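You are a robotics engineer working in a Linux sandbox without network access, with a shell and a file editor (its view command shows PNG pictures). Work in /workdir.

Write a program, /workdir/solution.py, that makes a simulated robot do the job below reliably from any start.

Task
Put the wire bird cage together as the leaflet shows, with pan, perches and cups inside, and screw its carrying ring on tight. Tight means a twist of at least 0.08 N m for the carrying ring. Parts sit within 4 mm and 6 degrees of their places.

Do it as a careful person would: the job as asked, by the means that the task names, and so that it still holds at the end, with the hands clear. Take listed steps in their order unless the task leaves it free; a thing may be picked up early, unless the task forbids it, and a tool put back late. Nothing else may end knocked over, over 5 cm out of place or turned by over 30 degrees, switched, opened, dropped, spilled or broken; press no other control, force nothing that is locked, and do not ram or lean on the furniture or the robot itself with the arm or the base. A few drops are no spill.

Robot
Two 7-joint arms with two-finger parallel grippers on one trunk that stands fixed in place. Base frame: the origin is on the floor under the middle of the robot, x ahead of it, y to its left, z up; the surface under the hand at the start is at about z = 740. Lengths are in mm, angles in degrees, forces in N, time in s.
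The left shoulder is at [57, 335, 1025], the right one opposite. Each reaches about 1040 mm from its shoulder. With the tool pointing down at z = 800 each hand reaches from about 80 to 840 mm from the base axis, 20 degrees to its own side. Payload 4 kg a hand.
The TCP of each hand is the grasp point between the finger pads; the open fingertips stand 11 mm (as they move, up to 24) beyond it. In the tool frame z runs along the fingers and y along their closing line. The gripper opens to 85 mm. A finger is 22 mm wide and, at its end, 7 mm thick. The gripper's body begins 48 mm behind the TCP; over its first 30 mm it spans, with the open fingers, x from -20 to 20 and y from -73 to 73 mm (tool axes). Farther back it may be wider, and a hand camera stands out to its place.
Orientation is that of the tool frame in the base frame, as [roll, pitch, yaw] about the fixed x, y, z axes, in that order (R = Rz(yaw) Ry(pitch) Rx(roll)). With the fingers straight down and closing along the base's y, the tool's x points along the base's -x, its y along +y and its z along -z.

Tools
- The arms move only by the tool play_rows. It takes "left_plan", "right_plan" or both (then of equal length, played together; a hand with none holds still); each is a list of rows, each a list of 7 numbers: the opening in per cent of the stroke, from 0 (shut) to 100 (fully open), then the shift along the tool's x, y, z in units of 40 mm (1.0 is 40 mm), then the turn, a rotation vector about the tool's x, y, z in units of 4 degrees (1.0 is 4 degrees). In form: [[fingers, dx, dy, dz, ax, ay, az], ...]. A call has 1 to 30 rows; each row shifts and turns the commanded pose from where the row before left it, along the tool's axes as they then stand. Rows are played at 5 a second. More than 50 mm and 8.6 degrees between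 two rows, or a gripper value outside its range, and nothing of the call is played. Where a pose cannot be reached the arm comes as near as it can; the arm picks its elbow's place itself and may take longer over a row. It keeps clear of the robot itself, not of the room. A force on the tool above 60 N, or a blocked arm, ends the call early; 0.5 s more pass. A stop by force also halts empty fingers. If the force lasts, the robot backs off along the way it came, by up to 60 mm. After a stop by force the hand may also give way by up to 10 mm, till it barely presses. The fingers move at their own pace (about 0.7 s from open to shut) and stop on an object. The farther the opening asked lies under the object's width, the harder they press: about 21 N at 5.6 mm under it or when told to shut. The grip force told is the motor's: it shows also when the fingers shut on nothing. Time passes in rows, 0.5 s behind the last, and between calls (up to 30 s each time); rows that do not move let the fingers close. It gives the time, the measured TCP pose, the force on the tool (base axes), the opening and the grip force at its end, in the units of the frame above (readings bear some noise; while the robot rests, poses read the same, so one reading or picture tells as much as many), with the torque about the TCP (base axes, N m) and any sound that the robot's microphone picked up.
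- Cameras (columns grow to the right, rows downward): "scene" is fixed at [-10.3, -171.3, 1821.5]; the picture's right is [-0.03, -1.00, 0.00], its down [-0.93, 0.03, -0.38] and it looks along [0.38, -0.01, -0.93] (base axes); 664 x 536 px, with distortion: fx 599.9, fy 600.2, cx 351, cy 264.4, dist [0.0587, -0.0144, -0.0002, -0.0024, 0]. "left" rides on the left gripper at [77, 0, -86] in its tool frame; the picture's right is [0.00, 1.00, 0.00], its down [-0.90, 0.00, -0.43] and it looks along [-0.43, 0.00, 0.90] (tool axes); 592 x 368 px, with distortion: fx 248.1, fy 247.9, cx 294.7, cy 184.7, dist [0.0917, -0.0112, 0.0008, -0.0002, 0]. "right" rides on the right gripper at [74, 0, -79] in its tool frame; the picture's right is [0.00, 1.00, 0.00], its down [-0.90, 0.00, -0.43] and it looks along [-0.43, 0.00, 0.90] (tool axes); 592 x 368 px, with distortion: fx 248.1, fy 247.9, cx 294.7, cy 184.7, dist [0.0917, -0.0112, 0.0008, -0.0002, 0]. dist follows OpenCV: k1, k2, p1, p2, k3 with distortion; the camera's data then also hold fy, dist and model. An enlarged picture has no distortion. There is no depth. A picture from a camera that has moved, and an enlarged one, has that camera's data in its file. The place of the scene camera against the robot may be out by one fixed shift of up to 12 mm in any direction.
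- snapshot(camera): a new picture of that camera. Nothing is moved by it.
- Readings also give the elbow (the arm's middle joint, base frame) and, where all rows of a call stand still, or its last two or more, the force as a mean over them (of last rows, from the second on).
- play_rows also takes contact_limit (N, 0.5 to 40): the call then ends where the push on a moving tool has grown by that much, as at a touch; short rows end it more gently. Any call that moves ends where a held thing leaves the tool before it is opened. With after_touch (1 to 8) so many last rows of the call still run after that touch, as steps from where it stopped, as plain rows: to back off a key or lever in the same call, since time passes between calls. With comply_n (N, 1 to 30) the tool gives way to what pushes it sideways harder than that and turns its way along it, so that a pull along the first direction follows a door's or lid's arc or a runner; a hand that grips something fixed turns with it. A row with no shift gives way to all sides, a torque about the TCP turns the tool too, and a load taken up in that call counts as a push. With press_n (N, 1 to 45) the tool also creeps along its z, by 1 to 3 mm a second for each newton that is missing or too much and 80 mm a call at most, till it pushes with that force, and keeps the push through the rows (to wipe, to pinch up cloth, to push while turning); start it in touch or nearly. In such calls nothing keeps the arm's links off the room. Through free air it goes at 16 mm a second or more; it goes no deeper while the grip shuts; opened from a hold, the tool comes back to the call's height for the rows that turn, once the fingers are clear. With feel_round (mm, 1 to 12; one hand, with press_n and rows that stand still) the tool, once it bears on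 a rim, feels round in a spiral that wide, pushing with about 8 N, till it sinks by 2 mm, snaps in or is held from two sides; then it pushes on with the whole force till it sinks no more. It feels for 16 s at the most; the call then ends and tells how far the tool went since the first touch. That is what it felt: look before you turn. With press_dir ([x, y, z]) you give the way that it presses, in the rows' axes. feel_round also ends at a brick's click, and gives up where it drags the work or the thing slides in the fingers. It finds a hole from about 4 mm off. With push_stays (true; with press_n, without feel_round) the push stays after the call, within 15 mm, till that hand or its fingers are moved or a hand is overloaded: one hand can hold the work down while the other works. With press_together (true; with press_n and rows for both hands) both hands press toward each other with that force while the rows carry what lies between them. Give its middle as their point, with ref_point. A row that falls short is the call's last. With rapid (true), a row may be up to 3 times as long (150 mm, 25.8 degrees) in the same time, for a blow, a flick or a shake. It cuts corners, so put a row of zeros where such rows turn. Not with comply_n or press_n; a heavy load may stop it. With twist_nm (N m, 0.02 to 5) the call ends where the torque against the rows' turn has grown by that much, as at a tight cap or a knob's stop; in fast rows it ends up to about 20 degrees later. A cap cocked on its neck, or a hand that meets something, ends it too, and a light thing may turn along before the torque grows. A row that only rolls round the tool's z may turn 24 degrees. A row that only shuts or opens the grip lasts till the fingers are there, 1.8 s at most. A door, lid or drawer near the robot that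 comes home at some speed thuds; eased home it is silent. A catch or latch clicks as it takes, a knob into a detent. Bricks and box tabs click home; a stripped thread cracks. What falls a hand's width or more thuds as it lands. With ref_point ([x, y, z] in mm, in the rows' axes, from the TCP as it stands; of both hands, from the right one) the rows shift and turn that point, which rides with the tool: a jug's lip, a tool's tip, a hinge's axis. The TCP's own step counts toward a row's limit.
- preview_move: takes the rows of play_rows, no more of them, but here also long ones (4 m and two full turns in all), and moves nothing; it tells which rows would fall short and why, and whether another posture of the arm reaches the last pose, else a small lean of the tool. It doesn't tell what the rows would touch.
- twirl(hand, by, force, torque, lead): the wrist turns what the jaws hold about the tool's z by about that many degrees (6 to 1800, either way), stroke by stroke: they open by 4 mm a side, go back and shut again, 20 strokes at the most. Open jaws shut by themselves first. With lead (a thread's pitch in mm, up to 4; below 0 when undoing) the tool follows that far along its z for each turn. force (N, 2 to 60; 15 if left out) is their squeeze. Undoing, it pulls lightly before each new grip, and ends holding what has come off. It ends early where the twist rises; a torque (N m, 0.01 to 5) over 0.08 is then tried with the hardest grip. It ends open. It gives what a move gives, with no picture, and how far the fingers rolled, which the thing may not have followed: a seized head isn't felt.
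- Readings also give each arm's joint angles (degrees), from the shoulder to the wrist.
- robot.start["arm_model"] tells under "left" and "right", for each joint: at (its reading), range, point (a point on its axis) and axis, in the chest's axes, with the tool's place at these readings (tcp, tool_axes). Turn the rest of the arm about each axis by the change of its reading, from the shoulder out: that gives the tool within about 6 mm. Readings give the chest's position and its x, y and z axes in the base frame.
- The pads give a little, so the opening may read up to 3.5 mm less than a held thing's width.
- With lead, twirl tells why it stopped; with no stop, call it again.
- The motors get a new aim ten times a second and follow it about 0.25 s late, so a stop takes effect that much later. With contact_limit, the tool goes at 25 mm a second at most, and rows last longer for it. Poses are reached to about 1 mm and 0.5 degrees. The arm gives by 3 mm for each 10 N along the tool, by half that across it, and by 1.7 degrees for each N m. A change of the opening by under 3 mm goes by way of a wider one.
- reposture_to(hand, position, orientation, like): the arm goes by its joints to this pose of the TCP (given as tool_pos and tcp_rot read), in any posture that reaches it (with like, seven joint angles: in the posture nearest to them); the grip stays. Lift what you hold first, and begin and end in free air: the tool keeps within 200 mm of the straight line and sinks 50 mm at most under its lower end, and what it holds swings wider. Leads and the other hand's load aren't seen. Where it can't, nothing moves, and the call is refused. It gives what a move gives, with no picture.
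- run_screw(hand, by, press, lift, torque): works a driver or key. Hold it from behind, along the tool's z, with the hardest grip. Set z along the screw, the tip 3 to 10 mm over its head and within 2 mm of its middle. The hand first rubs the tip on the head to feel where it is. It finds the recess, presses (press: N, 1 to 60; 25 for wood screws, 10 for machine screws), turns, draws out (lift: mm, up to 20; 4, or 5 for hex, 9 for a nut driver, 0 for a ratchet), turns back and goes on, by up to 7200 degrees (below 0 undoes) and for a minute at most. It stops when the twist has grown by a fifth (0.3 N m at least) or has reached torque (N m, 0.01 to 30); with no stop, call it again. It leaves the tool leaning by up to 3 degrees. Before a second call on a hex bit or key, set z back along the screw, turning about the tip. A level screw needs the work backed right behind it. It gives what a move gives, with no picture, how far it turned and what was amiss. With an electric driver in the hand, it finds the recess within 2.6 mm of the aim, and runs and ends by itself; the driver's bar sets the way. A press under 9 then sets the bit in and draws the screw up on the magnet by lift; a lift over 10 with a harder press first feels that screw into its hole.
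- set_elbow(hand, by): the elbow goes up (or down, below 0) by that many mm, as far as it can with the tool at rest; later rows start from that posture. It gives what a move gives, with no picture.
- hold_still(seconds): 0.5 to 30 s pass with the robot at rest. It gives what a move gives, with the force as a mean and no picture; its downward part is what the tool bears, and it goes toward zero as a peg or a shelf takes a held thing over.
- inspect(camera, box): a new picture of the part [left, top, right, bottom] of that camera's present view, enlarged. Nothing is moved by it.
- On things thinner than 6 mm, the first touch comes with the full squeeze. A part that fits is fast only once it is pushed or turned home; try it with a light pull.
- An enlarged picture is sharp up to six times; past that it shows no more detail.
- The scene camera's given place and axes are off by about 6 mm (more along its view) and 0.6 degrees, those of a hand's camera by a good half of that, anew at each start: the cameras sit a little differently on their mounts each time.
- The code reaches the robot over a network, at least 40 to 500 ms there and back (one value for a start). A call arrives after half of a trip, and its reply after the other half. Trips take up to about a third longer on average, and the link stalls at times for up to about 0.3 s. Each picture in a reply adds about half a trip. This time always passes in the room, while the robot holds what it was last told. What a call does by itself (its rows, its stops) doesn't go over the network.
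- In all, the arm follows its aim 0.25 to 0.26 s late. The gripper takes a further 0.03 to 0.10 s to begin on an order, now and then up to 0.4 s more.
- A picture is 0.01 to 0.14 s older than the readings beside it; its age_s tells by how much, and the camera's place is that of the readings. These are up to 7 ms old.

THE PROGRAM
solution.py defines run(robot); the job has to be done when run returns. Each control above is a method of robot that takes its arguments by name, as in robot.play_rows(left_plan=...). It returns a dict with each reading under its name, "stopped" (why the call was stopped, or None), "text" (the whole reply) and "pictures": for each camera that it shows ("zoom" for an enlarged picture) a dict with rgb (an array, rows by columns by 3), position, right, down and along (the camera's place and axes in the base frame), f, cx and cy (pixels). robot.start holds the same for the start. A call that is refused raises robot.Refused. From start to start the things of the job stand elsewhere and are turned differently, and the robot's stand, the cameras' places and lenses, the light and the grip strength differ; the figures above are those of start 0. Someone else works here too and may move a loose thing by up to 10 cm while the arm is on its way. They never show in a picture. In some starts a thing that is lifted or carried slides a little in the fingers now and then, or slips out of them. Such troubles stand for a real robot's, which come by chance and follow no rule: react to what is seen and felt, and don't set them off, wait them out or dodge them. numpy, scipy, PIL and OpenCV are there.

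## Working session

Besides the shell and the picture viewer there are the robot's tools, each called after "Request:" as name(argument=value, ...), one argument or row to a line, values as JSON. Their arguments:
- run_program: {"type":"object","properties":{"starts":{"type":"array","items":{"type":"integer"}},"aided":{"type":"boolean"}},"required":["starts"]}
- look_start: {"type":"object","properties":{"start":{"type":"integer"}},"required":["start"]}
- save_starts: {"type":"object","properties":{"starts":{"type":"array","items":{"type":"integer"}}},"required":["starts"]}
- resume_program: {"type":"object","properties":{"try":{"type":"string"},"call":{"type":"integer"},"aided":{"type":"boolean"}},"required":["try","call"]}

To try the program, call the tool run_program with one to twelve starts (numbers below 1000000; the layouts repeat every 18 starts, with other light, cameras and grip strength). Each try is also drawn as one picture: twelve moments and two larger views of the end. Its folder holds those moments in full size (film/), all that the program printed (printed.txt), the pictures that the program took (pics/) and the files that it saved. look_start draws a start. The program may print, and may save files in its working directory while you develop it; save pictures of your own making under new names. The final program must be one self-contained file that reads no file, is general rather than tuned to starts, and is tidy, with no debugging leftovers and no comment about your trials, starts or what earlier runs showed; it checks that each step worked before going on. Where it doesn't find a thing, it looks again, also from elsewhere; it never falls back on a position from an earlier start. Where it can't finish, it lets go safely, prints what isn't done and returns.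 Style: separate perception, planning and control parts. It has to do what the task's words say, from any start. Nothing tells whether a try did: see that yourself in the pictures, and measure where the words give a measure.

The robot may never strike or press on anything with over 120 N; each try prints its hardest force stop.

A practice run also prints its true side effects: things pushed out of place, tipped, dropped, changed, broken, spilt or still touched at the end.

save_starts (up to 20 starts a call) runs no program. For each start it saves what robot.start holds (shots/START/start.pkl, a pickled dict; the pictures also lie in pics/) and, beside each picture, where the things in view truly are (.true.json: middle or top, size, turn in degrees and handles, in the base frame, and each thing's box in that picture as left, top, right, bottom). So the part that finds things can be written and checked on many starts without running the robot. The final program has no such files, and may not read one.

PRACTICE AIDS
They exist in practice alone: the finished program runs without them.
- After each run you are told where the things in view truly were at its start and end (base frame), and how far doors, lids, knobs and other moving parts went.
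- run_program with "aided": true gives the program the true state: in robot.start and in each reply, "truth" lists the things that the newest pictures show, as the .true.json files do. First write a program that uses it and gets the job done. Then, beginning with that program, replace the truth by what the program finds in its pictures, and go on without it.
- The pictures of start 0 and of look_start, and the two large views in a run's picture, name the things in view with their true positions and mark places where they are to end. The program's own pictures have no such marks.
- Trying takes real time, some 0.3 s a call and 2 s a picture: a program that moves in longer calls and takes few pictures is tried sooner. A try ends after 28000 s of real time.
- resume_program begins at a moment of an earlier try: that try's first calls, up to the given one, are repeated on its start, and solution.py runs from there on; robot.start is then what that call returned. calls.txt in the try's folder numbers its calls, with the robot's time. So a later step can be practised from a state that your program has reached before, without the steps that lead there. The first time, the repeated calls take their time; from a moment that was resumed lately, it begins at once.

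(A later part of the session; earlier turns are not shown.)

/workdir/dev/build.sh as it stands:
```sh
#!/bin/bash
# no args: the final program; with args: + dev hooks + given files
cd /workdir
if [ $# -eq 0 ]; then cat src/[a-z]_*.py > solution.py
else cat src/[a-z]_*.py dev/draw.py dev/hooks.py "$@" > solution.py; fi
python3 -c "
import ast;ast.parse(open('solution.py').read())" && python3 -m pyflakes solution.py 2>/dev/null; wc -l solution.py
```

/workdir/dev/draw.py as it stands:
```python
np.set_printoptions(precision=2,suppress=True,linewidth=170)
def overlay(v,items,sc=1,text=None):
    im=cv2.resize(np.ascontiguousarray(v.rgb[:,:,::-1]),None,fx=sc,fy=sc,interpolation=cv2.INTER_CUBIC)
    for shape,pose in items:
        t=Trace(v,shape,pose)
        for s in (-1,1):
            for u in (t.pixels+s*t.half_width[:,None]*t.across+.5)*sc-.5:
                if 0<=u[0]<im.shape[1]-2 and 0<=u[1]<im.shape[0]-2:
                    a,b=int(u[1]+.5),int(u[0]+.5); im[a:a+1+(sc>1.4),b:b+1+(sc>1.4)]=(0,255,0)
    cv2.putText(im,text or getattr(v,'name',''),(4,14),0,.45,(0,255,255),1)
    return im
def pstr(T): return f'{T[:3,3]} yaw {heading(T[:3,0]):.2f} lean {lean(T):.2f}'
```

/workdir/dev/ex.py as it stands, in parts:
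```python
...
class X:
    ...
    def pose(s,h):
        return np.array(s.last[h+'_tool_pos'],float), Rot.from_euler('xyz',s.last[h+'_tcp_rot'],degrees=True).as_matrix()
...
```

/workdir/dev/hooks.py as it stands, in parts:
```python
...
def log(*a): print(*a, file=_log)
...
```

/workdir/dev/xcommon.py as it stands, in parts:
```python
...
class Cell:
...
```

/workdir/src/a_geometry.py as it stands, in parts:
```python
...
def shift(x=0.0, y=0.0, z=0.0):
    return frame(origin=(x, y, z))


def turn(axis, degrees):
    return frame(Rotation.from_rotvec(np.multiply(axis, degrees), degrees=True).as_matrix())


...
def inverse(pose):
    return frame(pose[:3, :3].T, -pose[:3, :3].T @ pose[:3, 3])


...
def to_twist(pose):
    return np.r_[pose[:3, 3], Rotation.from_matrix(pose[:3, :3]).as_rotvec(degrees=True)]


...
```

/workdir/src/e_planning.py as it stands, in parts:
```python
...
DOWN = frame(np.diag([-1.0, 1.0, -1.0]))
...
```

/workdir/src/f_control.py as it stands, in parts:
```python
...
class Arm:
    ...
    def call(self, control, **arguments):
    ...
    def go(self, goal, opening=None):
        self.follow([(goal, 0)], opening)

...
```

View /workdir/runs/009_start16/film.png

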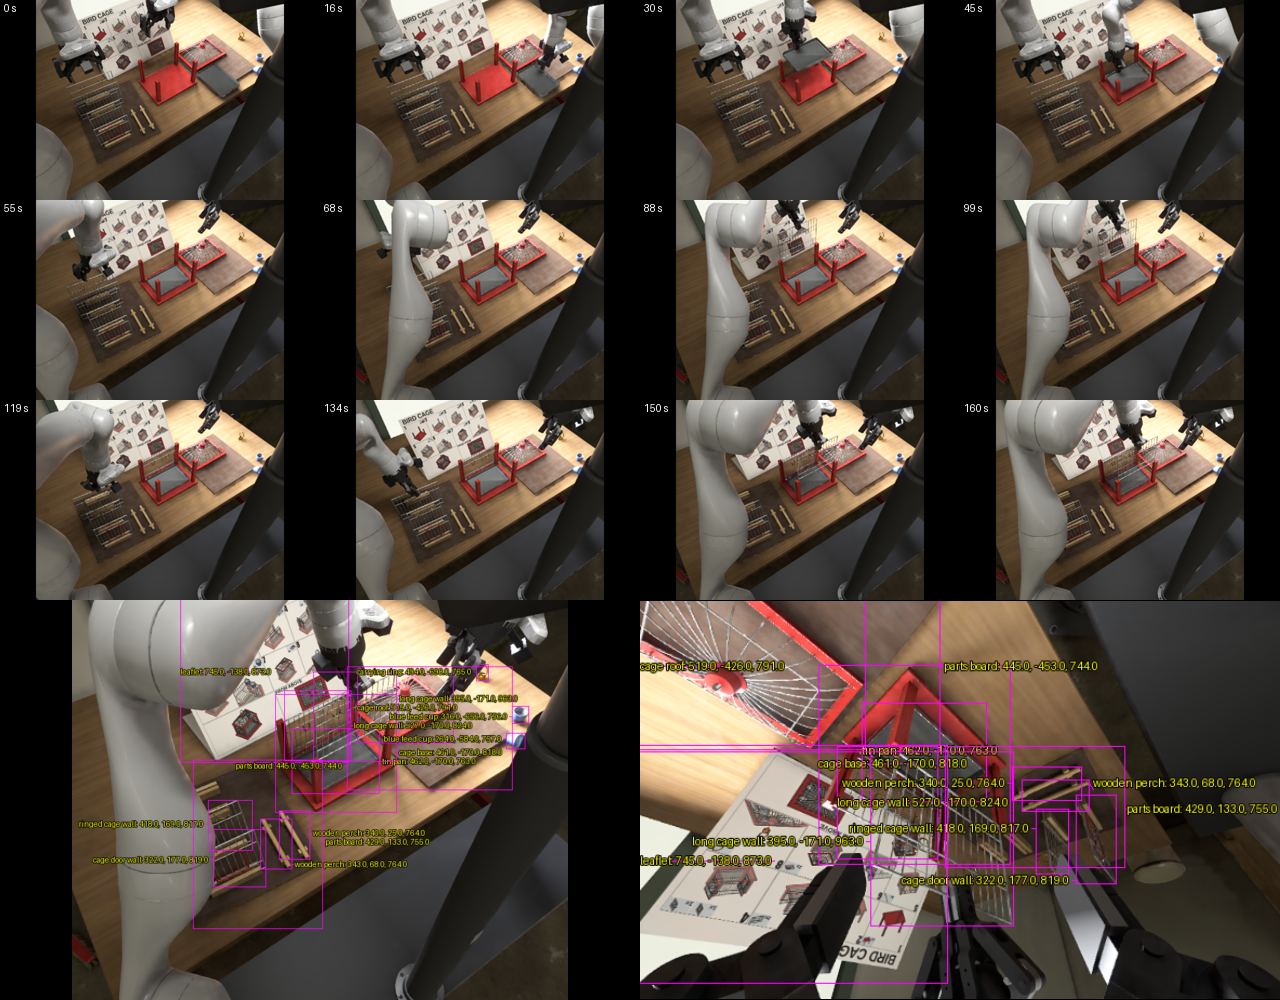

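```bash
cd /workdir; cut -c1-260 runs/009_start16/log.txt | grep -v inspect | sed -n 1,130p
```

```text
  fit 0 PADS q=1.00 n=234 [ 426.94  171.63 1059.53] yaw 179.97 lean 179.88 moved [-1.64 -2.87  4.07 -0.08 -0.09  0.03] ['v000_c1l']
  fit 1 PADS q=0.99 n=237 [ 520.39 -162.11 1023.91] yaw 179.79 lean 179.94 moved [-2.19  1.1   0.89 -0.06 -0.01  0.11] ['v001_c2r']
## cal True True
gaze right 0.2797225310897048 180 65 330
3 2.6 play_rows {'right_plan': 7}  r [399.7, -167.2, 1051.4] [179.7, -0.3, -180.0] F[0.4, -0.6, 0.7] M[-0.02, 0.01, -0.02] gap 85.1 J[-12, 15, -47, 93, 11, 77, 143]  right joints allow a turn about the tool's z of: [330.0, -80.0]
  fit 2 BASE q=0.91 n=600 [ 461.47 -170.21  740.09] yaw -89.62 lean 0.07 moved [ 0.21  0.47  0.09 -0.06 -0.03  0.38] ['v002_c4r']
## base 0.91 [ 461.47 -170.21  740.09] yaw -89.62 lean 0.07
pan grip 2.277486633731617 13.35707092509233
5 9.7 play_rows {'right_plan': 30}  r [369.1, -338.9, 960.7] [179.9, 0.2, -45.5] F[-0.4, 0.4, -0.8] M[-0.02, -0.05, -0.01] gap 85.1 J[-9, 7, -8, 116, 1, 57, -45]  right joints allow a turn about the tool's z of: [130.0, -300.0]
6 14.1 play_rows {'right_plan': 19}  r [351.4, -439.3, 906.9] [-179.9, -0.2, -176.9] F[0.3, 0.2, -0.2] M[-0.03, 0.01, 0.01] gap 85.1 J[-10, 12, 13, 123, -3, 46, -152]  right joints allow a turn about the tool's z of: [30.0, -360.0]
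  fit 3 PAN q=0.96 n=244 [ 327.62 -378.25  749.27] yaw -177.40 lean 0.26 moved [ 0.39  0.23  0.27 -0.03 -0.26 -0.4 ] ['v003_c7r']
## pan 0.9590163934426229 [ 327.62 -378.25  749.27] yaw -177.40 lean 0.26
8 16.1 play_rows {'right_plan': 6}  r [348.3, -434.0, 811.8] [-179.9, -0.2, -177.4] F[0.6, 1.0, -0.1] M[-0.04, 0.02, 0.01] gap 29.7 J[-12, 25, 10, 131, -10, 25, -147]  right joints allow a turn about the tool's z of: [90.0, -360.0]
9 17.1 play_rows {'right_plan': 2}  r [351.3, -437.9, 812.9] [-179.9, -0.2, -177.4] F[-0.7, -0.5, -1.0] M[0.0, -0.02, 0.0] gap 29.7 J[-12, 25, 10, 130, -10, 26, -147]  right joints allow a turn about the tool's z of: [90.0, -360.0]
10 18.1 play_rows {'right_plan': 2}  r [351.0, -437.6, 811.5] [-179.9, -0.2, -177.4] F[-0.7, 0.5, 0.5] M[-0.01, 0.0, 0.01] gap 29.7 J[-12, 25, 10, 130, -10, 26, -147]  right joints allow a turn about the tool's z of: [90.0, -360.0]
11 19.1 play_rows {'right_plan': 2}  r [351.6, -437.9, 812.7] [179.8, -0.6, -177.4] F[0.5, -0.8, 0.9] M[0.03, 0.01, 0.0] gap 29.7 J[-12, 25, 10, 130, -10, 27, -147]  right joints allow a turn about the tool's z of: [90.0, -360.0]
12 20.0 play_rows {'right_plan': 2}  r [350.0, -436.9, 811.1] [-179.9, -0.2, -177.4] F[-0.4, -0.1, 0.9] M[-0.03, 0.01, -0.01] gap 29.7 J[-12, 25, 10, 130, -10, 25, -147]  right joints allow a turn about the tool's z of: [90.0, -360.0]
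13 22.3 play_rows {'right_plan': 7, 'contact_limit': 5}  r [349.0, -436.7, 777.6] [179.6, 0.0, -177.4] F[-0.2, 0.0, 0.2] M[-0.01, -0.03, 0.02] gap 29.7 J[-15, 31, 7, 132, -13, 18, -144]  right joints allow a turn about the tool's z of: [90.0, -360.0]
## touch False
14 23.5 play_rows {'right_plan': 1}  r [349.0, -436.8, 777.6] [179.7, 0.0, -177.4] F[-0.3, -0.1, 0.1] M[0.0, 0.08, -0.03] gap 2.6 J[-15, 31, 7, 132, -13, 18, -144]  right joints allow a turn about the tool's z of: [90.0, -360.0]
## gap 2.6
15 25.1 play_rows {'right_plan': 5}  r [350.0, -438.9, 839.4] [179.8, 0.0, -177.4] F[-0.3, 0.1, -1.3] M[-0.06, -0.04, 0.0] gap 2.6 J[-12, 21, 11, 129, -8, 31, -148]  right joints allow a turn about the tool's z of: [100.0, -360.0]
  fit 4 PAN q=0.91 n=91 [ 328.44 -380.78  811.34] yaw -177.20 lean 0.32 moved [ 0.21  0.37  0.37 -0.27  0.01  0.21] ['v004_c16r']
## pan in hand 0.9120879120879121 [ 0.21  0.37  0.37 -0.27  0.01  0.21]
17 30.3 play_rows {'right_plan': 21}  r [520.1, -150.3, 956.5] [-179.8, 0.5, -90.3] F[1.3, 0.3, -1.1] M[0.05, -0.03, 0.01] gap 2.6 J[14, 30, -12, 84, 6, 66, -116]  right joints allow a turn about the tool's z of: [110.0, -340.0]
18 31.2 play_rows {'right_plan': 2}  r [521.3, -151.3, 956.9] [179.6, 0.0, -89.5] F[-0.1, -0.1, -0.8] M[0.05, -0.07, -0.04] gap 2.6 J[14, 30, -12, 83, 6, 67, -116]  right joints allow a turn about the tool's z of: [110.0, -340.0]
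19 32.2 play_rows {'right_plan': 2}  r [520.6, -150.7, 957.9] [179.7, 0.1, -90.0] F[0.1, 0.1, -1.7] M[0.01, -0.07, 0.0] gap 2.6 J[14, 30, -11, 84, 6, 67, -116]  right joints allow a turn about the tool's z of: [110.0, -340.0]
20 33.2 play_rows {'right_plan': 2}  r [520.9, -152.3, 957.4] [-179.8, 0.5, -89.5] F[-1.2, 0.0, -0.4] M[0.04, -0.07, 0.03] gap 2.6 J[13, 30, -12, 84, 6, 66, -115]  right joints allow a turn about the tool's z of: [110.0, -340.0]
21 34.2 play_rows {'right_plan': 2}  r [521.0, -150.5, 958.0] [-180.0, 0.1, -90.0] F[-0.4, 0.6, -1.7] M[-0.01, -0.04, -0.01] gap 2.6 J[14, 30, -11, 84, 6, 67, -116]  right joints allow a turn about the tool's z of: [110.0, -340.0]
  fit 5 PAN q=1.00 n=74 [ 462.54 -168.74  930.03] yaw -90.31 lean 0.24 moved [-0.61  0.48  0.32 -0.24  0.18 -0.51] ['v005_c22r']
  fit 6 BASE q=0.84 n=111 [ 461.88 -170.16  740.15] yaw -89.70 lean 0.46 moved [-0.05  0.41  0.06  0.52 -0.02 -0.09] ['v005_c22r']
## base again 0.8378378378378378 [ 461.88 -170.16  740.15] yaw -89.70 lean 0.46
23 35.6 play_rows {'right_plan': 3}  r [518.8, -150.3, 945.9] [-179.9, 0.2, -89.5] F[-0.5, 0.3, -1.2] M[0.01, -0.03, 0.0] gap 2.6 J[14, 30, -11, 86, 6, 65, -116]  right joints allow a turn about the tool's z of: [110.0, -340.0]
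24 36.6 play_rows {'right_plan': 2}  r [519.9, -151.9, 947.9] [-179.9, 0.0, -89.2] F[-0.2, -0.1, -1.2] M[0.01, -0.05, -0.01] gap 2.6 J[14, 30, -11, 85, 6, 65, -116]  right joints allow a turn about the tool's z of: [110.0, -340.0]
25 37.6 play_rows {'right_plan': 2}  r [519.0, -151.2, 946.9] [-179.9, 0.0, -89.1] F[0.6, -0.1, -1.0] M[-0.02, -0.09, 0.0] gap 2.6 J[14, 30, -11, 85, 6, 65, -116]  right joints allow a turn about the tool's z of: [110.0, -340.0]
26 38.6 play_rows {'right_plan': 2}  r [519.0, -149.8, 947.0] [-179.9, 0.0, -89.3] F[-0.9, 0.1, -1.4] M[-0.01, -0.08, 0.0] gap 2.6 J[14, 30, -11, 85, 6, 65, -116]  right joints allow a turn about the tool's z of: [110.0, -340.0]
27 45.2 play_rows {'right_plan': 30, 'contact_limit': 4}  r [520.5, -151.9, 806.1] [-179.8, 0.0, -89.5] F[-0.6, -1.0, -1.1] M[0.01, -0.05, 0.0] gap 2.6 J[15, 42, -9, 95, 9, 44, -118]  right joints allow a turn about the tool's z of: [110.0, -340.0]
28 47.1 play_rows {'right_plan': 7, 'contact_limit': 4}  r [520.6, -151.2, 782.7] [-179.9, 0.0, -89.5] F[-1.1, 0.6, 0.3] M[-0.04, 0.06, 0.01] gap 2.6 J[15, 44, -10, 96, 10, 41, -119] STOP stopped in row 7 (right hand): the force on the tool changed by as much 
## touch True [-0.2   0.87  0.56 -0.08 -0.04 -0.19]
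29 48.1 play_rows {'right_plan': 1}  r [520.7, -151.2, 782.7] [-179.9, 0.0, -89.5] F[1.2, -0.6, -0.2] M[-0.04, -0.05, -0.03] gap 24.3 J[15, 44, -10, 96, 10, 41, -119]  right joints allow a turn about the tool's z of: [110.0, -340.0]
30 50.3 play_rows {'right_plan': 8}  r [520.7, -153.0, 970.5] [-179.8, 0.0, -89.5] F[-0.1, 0.0, 0.0] M[0.0, 0.02, 0.0] gap 24.3 J[13, 29, -12, 83, 6, 69, -116]  right joints allow a turn about the tool's z of: [110.0, -340.0]
  fit 7 PAN q=0.93 n=245 [ 462.31 -170.51  755.76] yaw -89.60 lean 1.41 moved [ 0.51 -0.15  1.1  -1.26 -0.14  0.21] ['v006_c31r']
## pan placed 0.926530612244898 [ 0.31  0.82  1.66 -1.33 -0.18  0.02]
## saved s_pan.pkl call 31
## ===== long cage wall 2
## grip 1.1456955001934235 15 0
gaze right 0.08731015638517856 228 35 350
gaze left 0.075 192 50 280
32 52.5 play_rows {'left_plan': 6}  l [484.8, 135.2, 996.0] [179.9, 14.7, -168.3] F[-1.0, 0.7, 0.7] M[-0.01, 0.01, 0.0] gap 85.0 J[15, 18, -21, 97, 21, 57, 123]  left joints allow a turn about the tool's z of: [90.0, -360.0]
  fit 8 LONG_WALL q=0.83 n=600 [557.67 157.1  750.31] yaw -94.64 lean 4.08 moved [-0.46  1.16  0.91 -0.08  0.01  0.36] ['v007_c33l']
## wall 0.83 [557.67 157.1  750.31] yaw -94.64 lean 4.08
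34 55.4 play_rows {'right_plan': 10}  r [412.9, -297.5, 1068.8] [-180.0, 29.5, -132.0] F[0.1, -0.1, -0.7] M[0.01, 0.02, 0.02] gap 84.8 J[-16, -4, 2, 114, -31, 61, -101]  right joints allow a turn about the tool's z of: [70.0, -280.0]
35 62.1 play_rows {'left_plan': 30}  l [558.3, 154.2, 946.3] [-171.9, -12.0, 61.8] F[0.4, -1.9, 0.0] M[0.0, -0.02, 0.0] gap 29.5 J[43, 42, 32, 70, -8, 78, -77]  left joints allow a turn about the tool's z of: [290.0, -130.0]
36 63.7 play_rows {'left_plan': 5}  l [566.6, 155.9, 941.5] [-175.6, -15.1, 84.3] F[0.0, 0.1, -0.3] M[0.04, 0.0, -0.02] gap 29.5 J[44, 45, 38, 67, -12, 82, -96]  left joints allow a turn about the tool's z of: [310.0, -100.0]
37 64.9 play_rows {'left_plan': 3}  l [568.9, 153.5, 928.0] [-175.9, -14.9, 84.4] F[-0.1, -0.7, -0.7] M[-0.01, -0.01, -0.01] gap 29.5 J[44, 46, 37, 68, -12, 80, -97]  left joints allow a turn about the tool's z of: [310.0, -100.0]
38 65.9 play_rows {'left_plan': 2}  l [570.1, 154.0, 926.8] [-175.9, -14.9, 84.3] F[0.2, 0.4, -0.5] M[-0.02, 0.02, -0.02] gap 29.5 J[44, 46, 37, 68, -12, 80, -97]  left joints allow a turn about the tool's z of: [310.0, -100.0]
39 66.8 play_rows {'left_plan': 2}  l [570.4, 154.0, 927.9] [-175.5, -15.1, 84.2] F[0.4, 0.2, -0.3] M[0.02, -0.01, 0.0] gap 29.5 J[44, 47, 37, 67, -12, 80, -97]  left joints allow a turn about the tool's z of: [310.0, -100.0]
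40 67.8 play_rows {'left_plan': 2}  l [570.4, 152.4, 928.4] [-175.9, -14.9, 84.3] F[-0.2, -0.6, 0.2] M[0.01, -0.03, 0.01] gap 29.5 J[44, 46, 37, 67, -12, 80, -97]  left joints allow a turn about the tool's z of: [310.0, -100.0]
41 69.2 play_rows {'left_plan': 4}  l [567.5, 156.4, 891.9] [-175.7, -15.0, 84.3] F[-0.4, 0.3, -0.8] M[-0.03, 0.01, 0.02] gap 29.5 J[44, 48, 36, 71, -13, 75, -97]  left joints allow a turn about the tool's z of: [310.0, -100.0]
42 70.2 play_rows {'left_plan': 2}  l [568.0, 153.5, 893.1] [-175.8, -15.0, 84.3] F[-0.8, -0.2, -0.3] M[0.02, 0.01, -0.02] gap 29.5 J[44, 48, 36, 71, -13, 75, -97]  left joints allow a turn about the tool's z of: [310.0, -100.0]
43 71.2 play_rows {'left_plan': 2}  l [566.5, 153.1, 891.6] [-175.8, -15.0, 84.3] F[-0.2, -0.4, 0.2] M[0.01, 0.0, -0.01] gap 29.5 J[44, 48, 36, 71, -13, 75, -97]  left joints allow a turn about the tool's z of: [310.0, -100.0]
44 72.2 play_rows {'left_plan': 2}  l [568.3, 153.5, 892.8] [-175.8, -15.0, 84.3] F[-0.7, 0.1, -0.5] M[0.0, 0.0, 0.03] gap 29.5 J[44, 48, 36, 71, -13, 75, -97]  left joints allow a turn about the tool's z of: [310.0, -100.0]
45 73.1 play_rows {'left_plan': 2}  l [568.3, 153.5, 892.8] [-175.8, -15.0, 84.3] F[0.4, 0.3, -0.1] M[0.0, -0.02, 0.0] gap 29.5 J[44, 48, 36, 71, -13, 75, -97]  left joints allow a turn about the tool's z of: [310.0, -100.0]
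46 74.1 play_rows {'left_plan': 1}  l [568.0, 153.5, 892.9] [-175.6, -14.9, 84.3] F[-0.1, 0.6, 0.6] M[0.0, 0.11, -0.03] gap 3.0 J[44, 48, 36, 70, -13, 75, -97]  left joints allow a turn about the tool's z of: [310.0, -100.0]
## gap 3.0 [-0.1  0.6  0.6]
47 75.5 play_rows {'left_plan': 4}  l [569.9, 152.8, 934.9] [-175.8, -15.0, 84.3] F[0.8, -0.3, 0.2] M[-0.02, -0.03, 0.02] gap 3.0 J[44, 46, 37, 66, -12, 81, -97]  left joints allow a turn about the tool's z of: [310.0, -100.0]
weight [ 0.8 -0.3  0.2] [-0.02 -0.03  0.02]
48 82.3 play_rows {'left_plan': 30}  l [496.9, -128.1, 1085.4] [179.6, -14.6, -88.0] F[0.9, 0.5, -0.6] M[0.0, 0.0, 0.05] gap 3.0 J[39, 40, -5, 44, -7, 86, 45]  left joints allow a turn about the tool's z of: [140.0, -230.0]
49 84.1 play_rows {'left_plan': 6}  l [530.4, -166.4, 1058.9] [-180.0, -14.9, -89.6] F[0.5, -0.7, -1.4] M[-0.01, 0.01, -0.01] gap 3.0 J[40, 50, -5, 30, -7, 90, 46]  left joints allow a turn about the tool's z of: [130.0, -230.0]
  fit 9 LONG_WALL q=0.90 n=1393 [ 529.37 -170.33  917.23] yaw 89.93 lean 0.71 moved [-1.26  1.05  1.32  0.31  0.52 -0.4 ] ['v008_c50r', 'v009_c51r', 'v010_c52r']
  fit 10 BASE q=0.90 n=1224 [ 460.84 -170.71  740.13] yaw -89.78 lean 0.22 moved [ 0.5  -0.63  0.03  0.21 -0.13 -0.17] ['v008_c50r', 'v009_c51r', 'v010_c52r']
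## q 0.90 0.90 corners [ -0.38   1.98 163.53  -0.38   1.05 162.33] regrip [-1.26  1.05  1.32  0.31  0.52 -0.4 ]
53 87.0 play_rows {'left_plan': 3}  l [531.5, -167.7, 1047.0] [-179.3, -14.7, -89.7] F[-0.7, 0.0, -1.0] M[0.04, 0.01, 0.01] gap 3.0 J[40, 49, -5, 33, -6, 87, 46]  left joints allow a turn about the tool's z of: [140.0, -230.0]
54 88.0 play_rows {'left_plan': 2}  l [529.7, -166.7, 1046.3] [-179.3, -14.7, -89.8] F[0.2, -0.7, -0.2] M[-0.03, -0.02, 0.03] gap 3.0 J[40, 48, -5, 34, -6, 87, 46]  left joints allow a turn about the tool's z of: [140.0, -230.0]
55 88.9 play_rows {'left_plan': 2}  l [530.0, -166.9, 1047.1] [-179.4, -14.0, -89.2] F[0.3, 0.1, -0.9] M[-0.04, -0.03, 0.0] gap 3.0 J[41, 49, -5, 32, -6, 88, 45]  left joints allow a turn about the tool's z of: [140.0, -230.0]
56 89.9 play_rows {'left_plan': 2}  l [531.0, -167.0, 1044.9] [-179.3, -14.7, -89.3] F[-0.8, -0.5, 0.4] M[0.0, 0.0, 0.01] gap 3.0 J[40, 49, -5, 34, -6, 87, 46]  left joints allow a turn about the tool's z of: [140.0, -230.0]
  fit 11 LONG_WALL q=0.93 n=1523 [ 531.53 -170.4   902.9 ] yaw 90.54 lean 0.27 moved [ 0.02  0.14 -0.32  0.11 -0.06  0.13] ['v011_c57r', 'v012_c58r', 'v013_c59r']
  fit 12 BASE q=0.89 n=1233 [ 460.52 -170.52  740.11] yaw -89.73 lean 0.20 moved [-0.2  -0.32 -0.02  0.01  0.04  0.06] ['v011_c57r', 'v012_c58r', 'v013_c59r']
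## q 0.93 0.89 corners [ -0.57  -1.39 148.81  -0.57  -0.52 148.37] regrip [ 0.02  0.14 -0.32  0.11 -0.06  0.13]
60 92.3 play_rows {'left_plan': 2}  l [531.3, -166.2, 1042.6] [-179.3, -14.7, -89.7] F[0.1, 0.1, -0.8] M[0.04, 0.0, 0.0] gap 3.0 J[40, 49, -5, 35, -6, 86, 46]  left joints allow a turn about the tool's z of: [140.0, -230.0]
61 93.3 play_rows {'left_plan': 2}  l [529.3, -167.1, 1042.4] [-179.3, -14.7, -89.8] F[0.8, -0.5, -0.9] M[0.02, -0.03, -0.01] gap 3.0 J[40, 48, -5, 35, -6, 86, 46]  left joints allow a turn about the tool's z of: [140.0, -230.0]
62 94.3 play_rows {'left_plan': 2}  l [530.4, -167.6, 1041.4] [-179.0, -14.3, -89.3] F[0.2, 0.3, 0.3] M[-0.01, 0.0, 0.04] gap 3.0 J[41, 49, -5, 35, -6, 86, 46]  left joints allow a turn about the tool's z of: [140.0, -230.0]
63 95.2 play_rows {'left_plan': 2}  l [529.4, -166.0, 1042.5] [-179.3, -14.7, -89.8] F[0.3, -0.3, -0.1] M[-0.02, -0.01, 0.03] gap 3.0 J[40, 48, -5, 35, -6, 86, 46]  left joints allow a turn about the tool's z of: [140.0, -230.0]
  fit 13 LONG_WALL q=0.91 n=1547 [ 529.57 -169.13  900.51] yaw 90.02 lean 0.30 moved [ 0.27  0.33  0.01  0.02  0.03 -0.01] ['v014_c64r', 'v015_c65r', 'v016_c66r']
  fit 14 BASE q=0.89 n=1237 [ 460.36 -170.38  740.19] yaw -89.73 lean 0.18 moved [-0.14 -0.15  0.08 -0.02  0.01 -0.  ] ['v014_c64r', 'v015_c65r', 'v016_c66r']
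## q 0.91 0.89 corners [  0.6    1.33 146.45   0.6    0.5  145.86] regrip [ 0.27  0.33  0.01  0.02  0.03 -0.01]
67 97.9 play_rows {'left_plan': 2}  l [529.9, -166.7, 1041.0] [-179.3, -14.6, -89.3] F[-0.6, 0.5, -0.7] M[0.0, 0.0, -0.02] gap 3.0 J[40, 48, -5, 35, -6, 86, 46]  left joints allow a turn about the tool's z of: [140.0, -230.0]
68 98.9 play_rows {'left_plan': 2}  l [530.9, -167.5, 1041.4] [-179.0, -14.2, -89.8] F[-0.8, -0.5, -1.2] M[0.02, 0.0, 0.03] gap 3.0 J[41, 49, -5, 34, -6, 86, 46]  left joints allow a turn about the tool's z of: [140.0, -230.0]
69 99.9 play_rows {'left_plan': 2}  l [529.9, -166.9, 1041.6] [-179.3, -14.7, -89.8] F[0.7, -0.9, 0.2] M[0.01, -0.02, 0.02] gap 3.0 J[40, 48, -5, 35, -6, 86, 46]  left joints allow a turn about the tool's z of: [140.0, -230.0]
70 100.8 play_rows {'left_plan': 2}  l [529.5, -167.7, 1042.2] [-179.3, -14.7, -89.3] F[0.2, 0.8, -1.2] M[0.01, 0.0, 0.03] gap 3.0 J[40, 48, -5, 35, -6, 86, 46]  left joints allow a turn about the tool's z of: [140.0, -230.0]
71 103.4 play_rows {'left_plan': 10, 'contact_limit': 3}  l [530.2, -168.2, 1027.4] [-179.4, -14.4, -89.4] F[-1.0, -0.3, -0.9] M[0.0, 0.07, -0.05] gap 3.0 J[41, 49, -2, 37, -8, 84, 47]  left joints allow a turn about the tool's z of: [140.0, -230.0]
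## enter touch False [ -0.83   0.39 131.04   0.16  -0.12   0.12] [-1.  -0.3 -0.9]
  fit 15 LONG_WALL q=0.92 n=1694 [ 530.03 -170.55  885.24] yaw 90.31 lean 0.18 moved [ 0.04  0.11 -0.15  0.16 -0.02 -0.08] ['v017_c72r', 'v018_c73r', 'v019_c74r']
  fit 16 BASE q=0.87 n=1235 [ 460.38 -170.49  740.26] yaw -89.78 lean 0.20 moved [ 0.11  0.01  0.07  0.01 -0.03 -0.05] ['v017_c72r', 'v018_c73r', 'v019_c74r']
## q 0.92 0.87 corners [ -0.68   0.33 130.52  -0.68   0.63 131.09] regrip [ 0.04  0.11 -0.15  0.16 -0.02 -0.08]
75 112.4 play_rows {'left_plan': 30, 'contact_limit': 6}  l [530.2, -167.5, 898.4] [-179.3, -14.6, -89.4] F[0.9, 0.3, -0.3] M[-0.01, 0.07, -0.16] gap 3.0 J[40, 51, -4, 56, -8, 62, 50] STOP stopped in row 30 (left hand): the force on the tool changed by as much
## down touch True [-0.32  0.55  1.9   0.22  0.06  0.06] [ 0.9  0.3 -0.3]
76 113.4 play_rows {'left_plan': 1}  l [530.1, -167.4, 898.3] [-179.3, -14.6, -89.4] F[-0.4, 0.4, -0.9] M[-0.01, 0.01, -0.02] gap 23.9 J[40, 51, -4, 56, -8, 62, 50]  left joints allow a turn about the tool's z of: [150.0, -250.0]
77 115.0 play_rows {'left_plan': 5}  l [529.8, -168.1, 958.3] [-179.3, -14.6, -89.4] F[0.3, 0.0, 0.3] M[-0.01, 0.01, 0.01] gap 23.9 J[40, 49, -4, 50, -8, 71, 48]  left joints allow a turn about the tool's z of: [140.0, -240.0]
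  fit 17 LONG_WALL q=0.88 n=600 [ 531.31 -170.1   754.43] yaw 90.27 lean 0.29 moved [-0.08 -0.48  0.08 -0.07  0.08 -0.  ] ['v020_c78r']
## placed 0.88 [-0.08 -0.48  0.08 -0.07  0.08 -0.  ]
## saved s_wall2.pkl call 78
## ===== long cage wall 0
## grip 0.15516521790123483 15 180
gaze right 0.25561105588051375 228 42 350
gaze left 0.075 192 50 280
79 119.2 play_rows {'left_plan': 14}  l [413.5, 143.8, 995.3] [-179.9, 14.7, -167.9] F[-0.3, -0.5, 0.6] M[0.01, -0.02, 0.01] gap 23.9 J[22, 10, -16, 108, 17, 54, 121]  left joints allow a turn about the tool's z of: [60.0, -310.0]
  fit 18 LONG_WALL q=0.90 n=600 [486.87 163.4  750.1 ] yaw -94.74 lean 4.47 moved [-0.69  0.36  0.65 -0.47  0.04  0.26] ['v021_c80l']
## wall 0.9016666666666666 [486.87 163.4  750.1 ] yaw -94.74 lean 4.47
81 121.7 play_rows {'right_plan': 7}  r [286.5, -283.3, 1088.4] [179.8, 22.8, -132.1] F[0.3, -0.3, 0.0] M[-0.01, -0.02, -0.03] gap 84.8 J[-17, -22, 0, 120, -22, 74, -111]  right joints allow a turn about the tool's z of: [120.0, -360.0]
82 125.1 play_rows {'left_plan': 14}  l [498.6, 164.4, 942.3] [175.5, -14.6, -93.6] F[-0.5, 1.5, -1.6] M[0.0, 0.03, -0.03] gap 30.2 J[9, 29, -2, 90, -16, 64, 90]  left joints allow a turn about the tool's z of: [150.0, -300.0]
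83 126.3 play_rows {'left_plan': 3}  l [500.6, 165.2, 926.3] [175.2, -15.0, -93.5] F[-1.7, 0.8, 0.4] M[-0.03, 0.0, -0.01] gap 30.2 J[9, 30, -2, 91, -16, 62, 91]  left joints allow a turn about the tool's z of: [150.0, -300.0]
84 127.3 play_rows {'left_plan': 2}  l [501.0, 163.7, 926.7] [175.3, -15.0, -93.5] F[0.0, 0.3, 0.4] M[0.02, 0.0, -0.01] gap 30.2 J[9, 30, -2, 91, -16, 62, 91]  left joints allow a turn about the tool's z of: [150.0, -300.0]
85 128.2 play_rows {'left_plan': 2}  l [500.9, 164.9, 927.6] [175.3, -15.0, -93.5] F[-0.3, -0.4, -0.4] M[0.01, 0.01, 0.0] gap 30.2 J[9, 30, -2, 91, -16, 62, 91]  left joints allow a turn about the tool's z of: [150.0, -300.0]
86 129.2 play_rows {'left_plan': 2}  l [500.9, 163.7, 927.9] [175.6, -14.6, -93.6] F[0.0, -1.2, -0.5] M[0.0, 0.01, -0.02] gap 30.2 J[9, 30, -2, 91, -16, 62, 91]  left joints allow a turn about the tool's z of: [150.0, -300.0]
87 130.6 play_rows {'left_plan': 4}  l [496.8, 165.2, 891.8] [175.3, -15.0, -93.5] F[-0.1, -0.3, -0.2] M[-0.01, 0.0, -0.03] gap 30.2 J[8, 32, -3, 95, -17, 57, 93]  left joints allow a turn about the tool's z of: [150.0, -310.0]
88 131.6 play_rows {'left_plan': 2}  l [498.4, 164.4, 892.6] [175.4, -15.0, -93.5] F[-0.5, -0.1, 0.5] M[0.03, 0.02, -0.02] gap 30.2 J[8, 32, -3, 95, -17, 57, 93]  left joints allow a turn about the tool's z of: [150.0, -310.0]
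89 132.6 play_rows {'left_plan': 2}  l [498.8, 165.2, 892.4] [175.3, -15.0, -93.5] F[-0.5, 0.2, -0.4] M[0.01, 0.0, 0.0] gap 30.2 J[8, 33, -3, 94, -16, 57, 93]  left joints allow a turn about the tool's z of: [150.0, -310.0]
90 133.5 play_rows {'left_plan': 2}  l [498.0, 164.4, 893.7] [175.6, -14.6, -93.6] F[0.0, 1.0, -0.5] M[0.01, -0.01, -0.02] gap 30.2 J[9, 32, -3, 95, -16, 57, 92]  left joints allow a turn about the tool's z of: [150.0, -310.0]
91 134.5 play_rows {'left_plan': 2}  l [498.2, 164.5, 892.3] [175.3, -15.0, -93.5] F[0.1, 1.2, 0.4] M[-0.01, -0.02, 0.02] gap 30.2 J[8, 32, -3, 95, -16, 57, 93]  left joints allow a turn about the tool's z of: [150.0, -310.0]
92 135.7 play_rows {'left_plan': 1}  l [498.2, 164.4, 892.4] [175.3, -15.0, -93.6] F[0.4, 0.1, 0.1] M[-0.02, 0.01, 0.01] gap 2.8 J[8, 33, -3, 94, -16, 57, 93]  left joints allow a turn about the tool's z of: [150.0, -310.0]
## gap 2.8 [0.4 0.1 0.1]
93 137.1 play_rows {'left_plan': 4}  l [501.8, 164.7, 932.4] [175.4, -15.0, -93.5] F[0.9, -0.1, -0.3] M[0.0, -0.02, -0.01] gap 2.8 J[8, 30, -3, 91, -16, 63, 91]  left joints allow a turn about the tool's z of: [150.0, -300.0]
weight [ 0.9 -0.1 -0.3] [ 0.   -0.02 -0.01]
94 141.4 play_rows {'left_plan': 18}  l [388.2, -168.5, 1062.3] [-180.0, -15.2, -90.3] F[0.5, -0.7, -0.8] M[0.01, 0.01, 0.0] gap 2.8 J[49, 31, -5, 63, -7, 74, 39]  left joints allow a turn about the tool's z of: [170.0, -230.0]
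  fit 19 LONG_WALL q=0.93 n=1379 [ 388.35 -172.04  920.3 ] yaw -90.71 lean 0.67 moved [ 1.22  0.07  0.74 -0.46 -0.44 -0.49] ['v022_c95r', 'v023_c96r', 'v024_c97r']
  fit 20 BASE q=0.83 n=1396 [ 461.92 -170.4   739.65] yaw -89.75 lean 0.27 moved [-0.09  1.54 -0.61 -0.4   0.08  0.03] ['v022_c95r', 'v023_c96r', 'v024_c97r']
## q 0.93 0.83 corners [  1.53  -2.3  165.53   1.49  -5.5  167.11] regrip [ 1.22  0.07  0.74 -0.46 -0.44 -0.49]
98 144.3 play_rows {'left_plan': 3}  l [391.5, -168.4, 1045.3] [-179.7, -14.7, -89.4] F[-0.7, 0.0, -0.7] M[-0.01, -0.01, -0.01] gap 2.8 J[50, 32, -4, 65, -6, 71, 38]  left joints allow a turn about the tool's z of: [170.0, -230.0]
99 145.3 play_rows {'left_plan': 2}  l [391.5, -168.6, 1046.1] [179.9, -14.4, -89.3] F[-0.1, -0.2, -0.6] M[0.01, -0.02, -0.03] gap 2.8 J[49, 32, -4, 64, -7, 72, 38]  left joints allow a turn about the tool's z of: [170.0, -230.0]
```

```bash
cd /workdir; cat > dev/x2.py <<'PYEOF'
def run(robot):
    c = Cell(robot); L = c.left
    L.go(shift(450, 50, 1100) @ turn(Z, 70) @ turn(Y, 15) @ DOWN)
    def row(tw): return [100, *map(float, np.array(tw) / [40, 40, 40, 4, 4, 4])]
    def rows(rs, **k): L.call("play_rows", left_plan=[row(r) for r in rs], **k)
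    T0 = L.pose
    for ax in range(6):
        P0 = L.pose
        for i in range(10):
            tw = np.zeros(6); tw[ax] = (0.25 if ax < 3 else 0.12) * (1 if i < 7 else -1)
            rows([tw]); log("STEP", ax, i, to_twist(inverse(P0) @ L.pose), L.pose[:3, 3], L.joints)
    for size in (4, 15):
      for k in range(4):
        tw = np.r_[np.random.default_rng(k).normal(size=3) * size, 0, 0, 0]
        rows([tw, np.zeros(6), -tw, np.zeros(6)]); log("BACK", size, k, to_twist(inverse(T0) @ L.pose), L.joints)
    for k in range(4):
        rows([[0, 0, 0, 0, 0, 3], np.zeros(6), [0, 0, 0, 0, 0, -3]] if k % 2 else [[0, 0, 0, 3, 0, 0], np.zeros(6), [0, 0, 0, -3, 0, 0]]); log("ROTBACK", k, to_twist(inverse(T0) @ L.pose), L.joints)
PYEOF
dev/build.sh dev/xcommon.py dev/x2.py
```

```text
948 solution.py
```

Request:
run_program(
  starts=[16],
)

```text
start 16: the program ran to its end; ended at 66 s after 73 calls; force stops 0; side effects: none; picture: runs/010_start16/film.png
truly, at the start (base frame, mm): cage base middle [461.0, -170.0, 818.0], turned -90.0 degrees; tin pan middle [328.0, -378.0, 758.0], turned -177.0 degrees; cage roof middle [519.0, -426.0, 791.0], turned -89.0 degrees; long cage wall middle [565.0, 156.0, 819.0], turned -95.0 degrees; long cage wall middle [495.0, 162.0, 819.0], turned -95.0 degrees; ringed cage wall middle [418.0, 169.0, 817.0], turned -95.0 degrees; cage door wall middle [322.0, 177.0, 819.0], turned -95.0 degrees; wooden perch middle [343.0, 68.0, 764.0], turned -95.0 degrees; blue feed cup middle [264.0, -584.0, 757.0], turned -107.0 degrees; wooden perch middle [340.0, 25.0, 764.0], turned -95.0 degrees; blue feed cup middle [316.0, -656.0, 756.0], turned 84.0 degrees; carrying ring middle [494.0, -698.0, 765.0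], turned -4.0 degrees; leaflet middle [745.0, -138.0, 873.0], turned -88.0 degrees; parts board middle [429.0, 133.0, 755.0], turned -95.0 degrees; parts board middle [445.0, -453.0, 744.0], turned -89.0 degrees
truly, at the end (base frame, mm): cage base middle [461.0, -170.0, 818.0], turned -90.0 degrees; tin pan middle [328.0, -378.0, 758.0], turned -177.0 degrees; cage roof middle [519.0, -426.0, 791.0], turned -89.0 degrees; long cage wall middle [565.0, 156.0, 819.0], turned -95.0 degrees; long cage wall middle [495.0, 162.0, 819.0], turned -95.0 degrees; ringed cage wall middle [418.0, 169.0, 817.0], turned -95.0 degrees; cage door wall middle [322.0, 177.0, 819.0], turned -95.0 degrees; wooden perch middle [343.0, 68.0, 764.0], turned -95.0 degrees; blue feed cup middle [264.0, -584.0, 757.0], turned -107.0 degrees; wooden perch middle [340.0, 25.0, 764.0], turned -95.0 degrees; blue feed cup middle [316.0, -656.0, 756.0], turned 84.0 degrees; carrying ring middle [494.0, -698.0, 765.0], turned -4.0 degrees; leaflet middle [745.0, -138.0, 873.0], turned -88.0 degrees; parts board middle [429.0, 133.0, 755.0], turned -95.0 degrees; parts board middle [445.0, -453.0, 744.0], turned -89.0 degrees
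```

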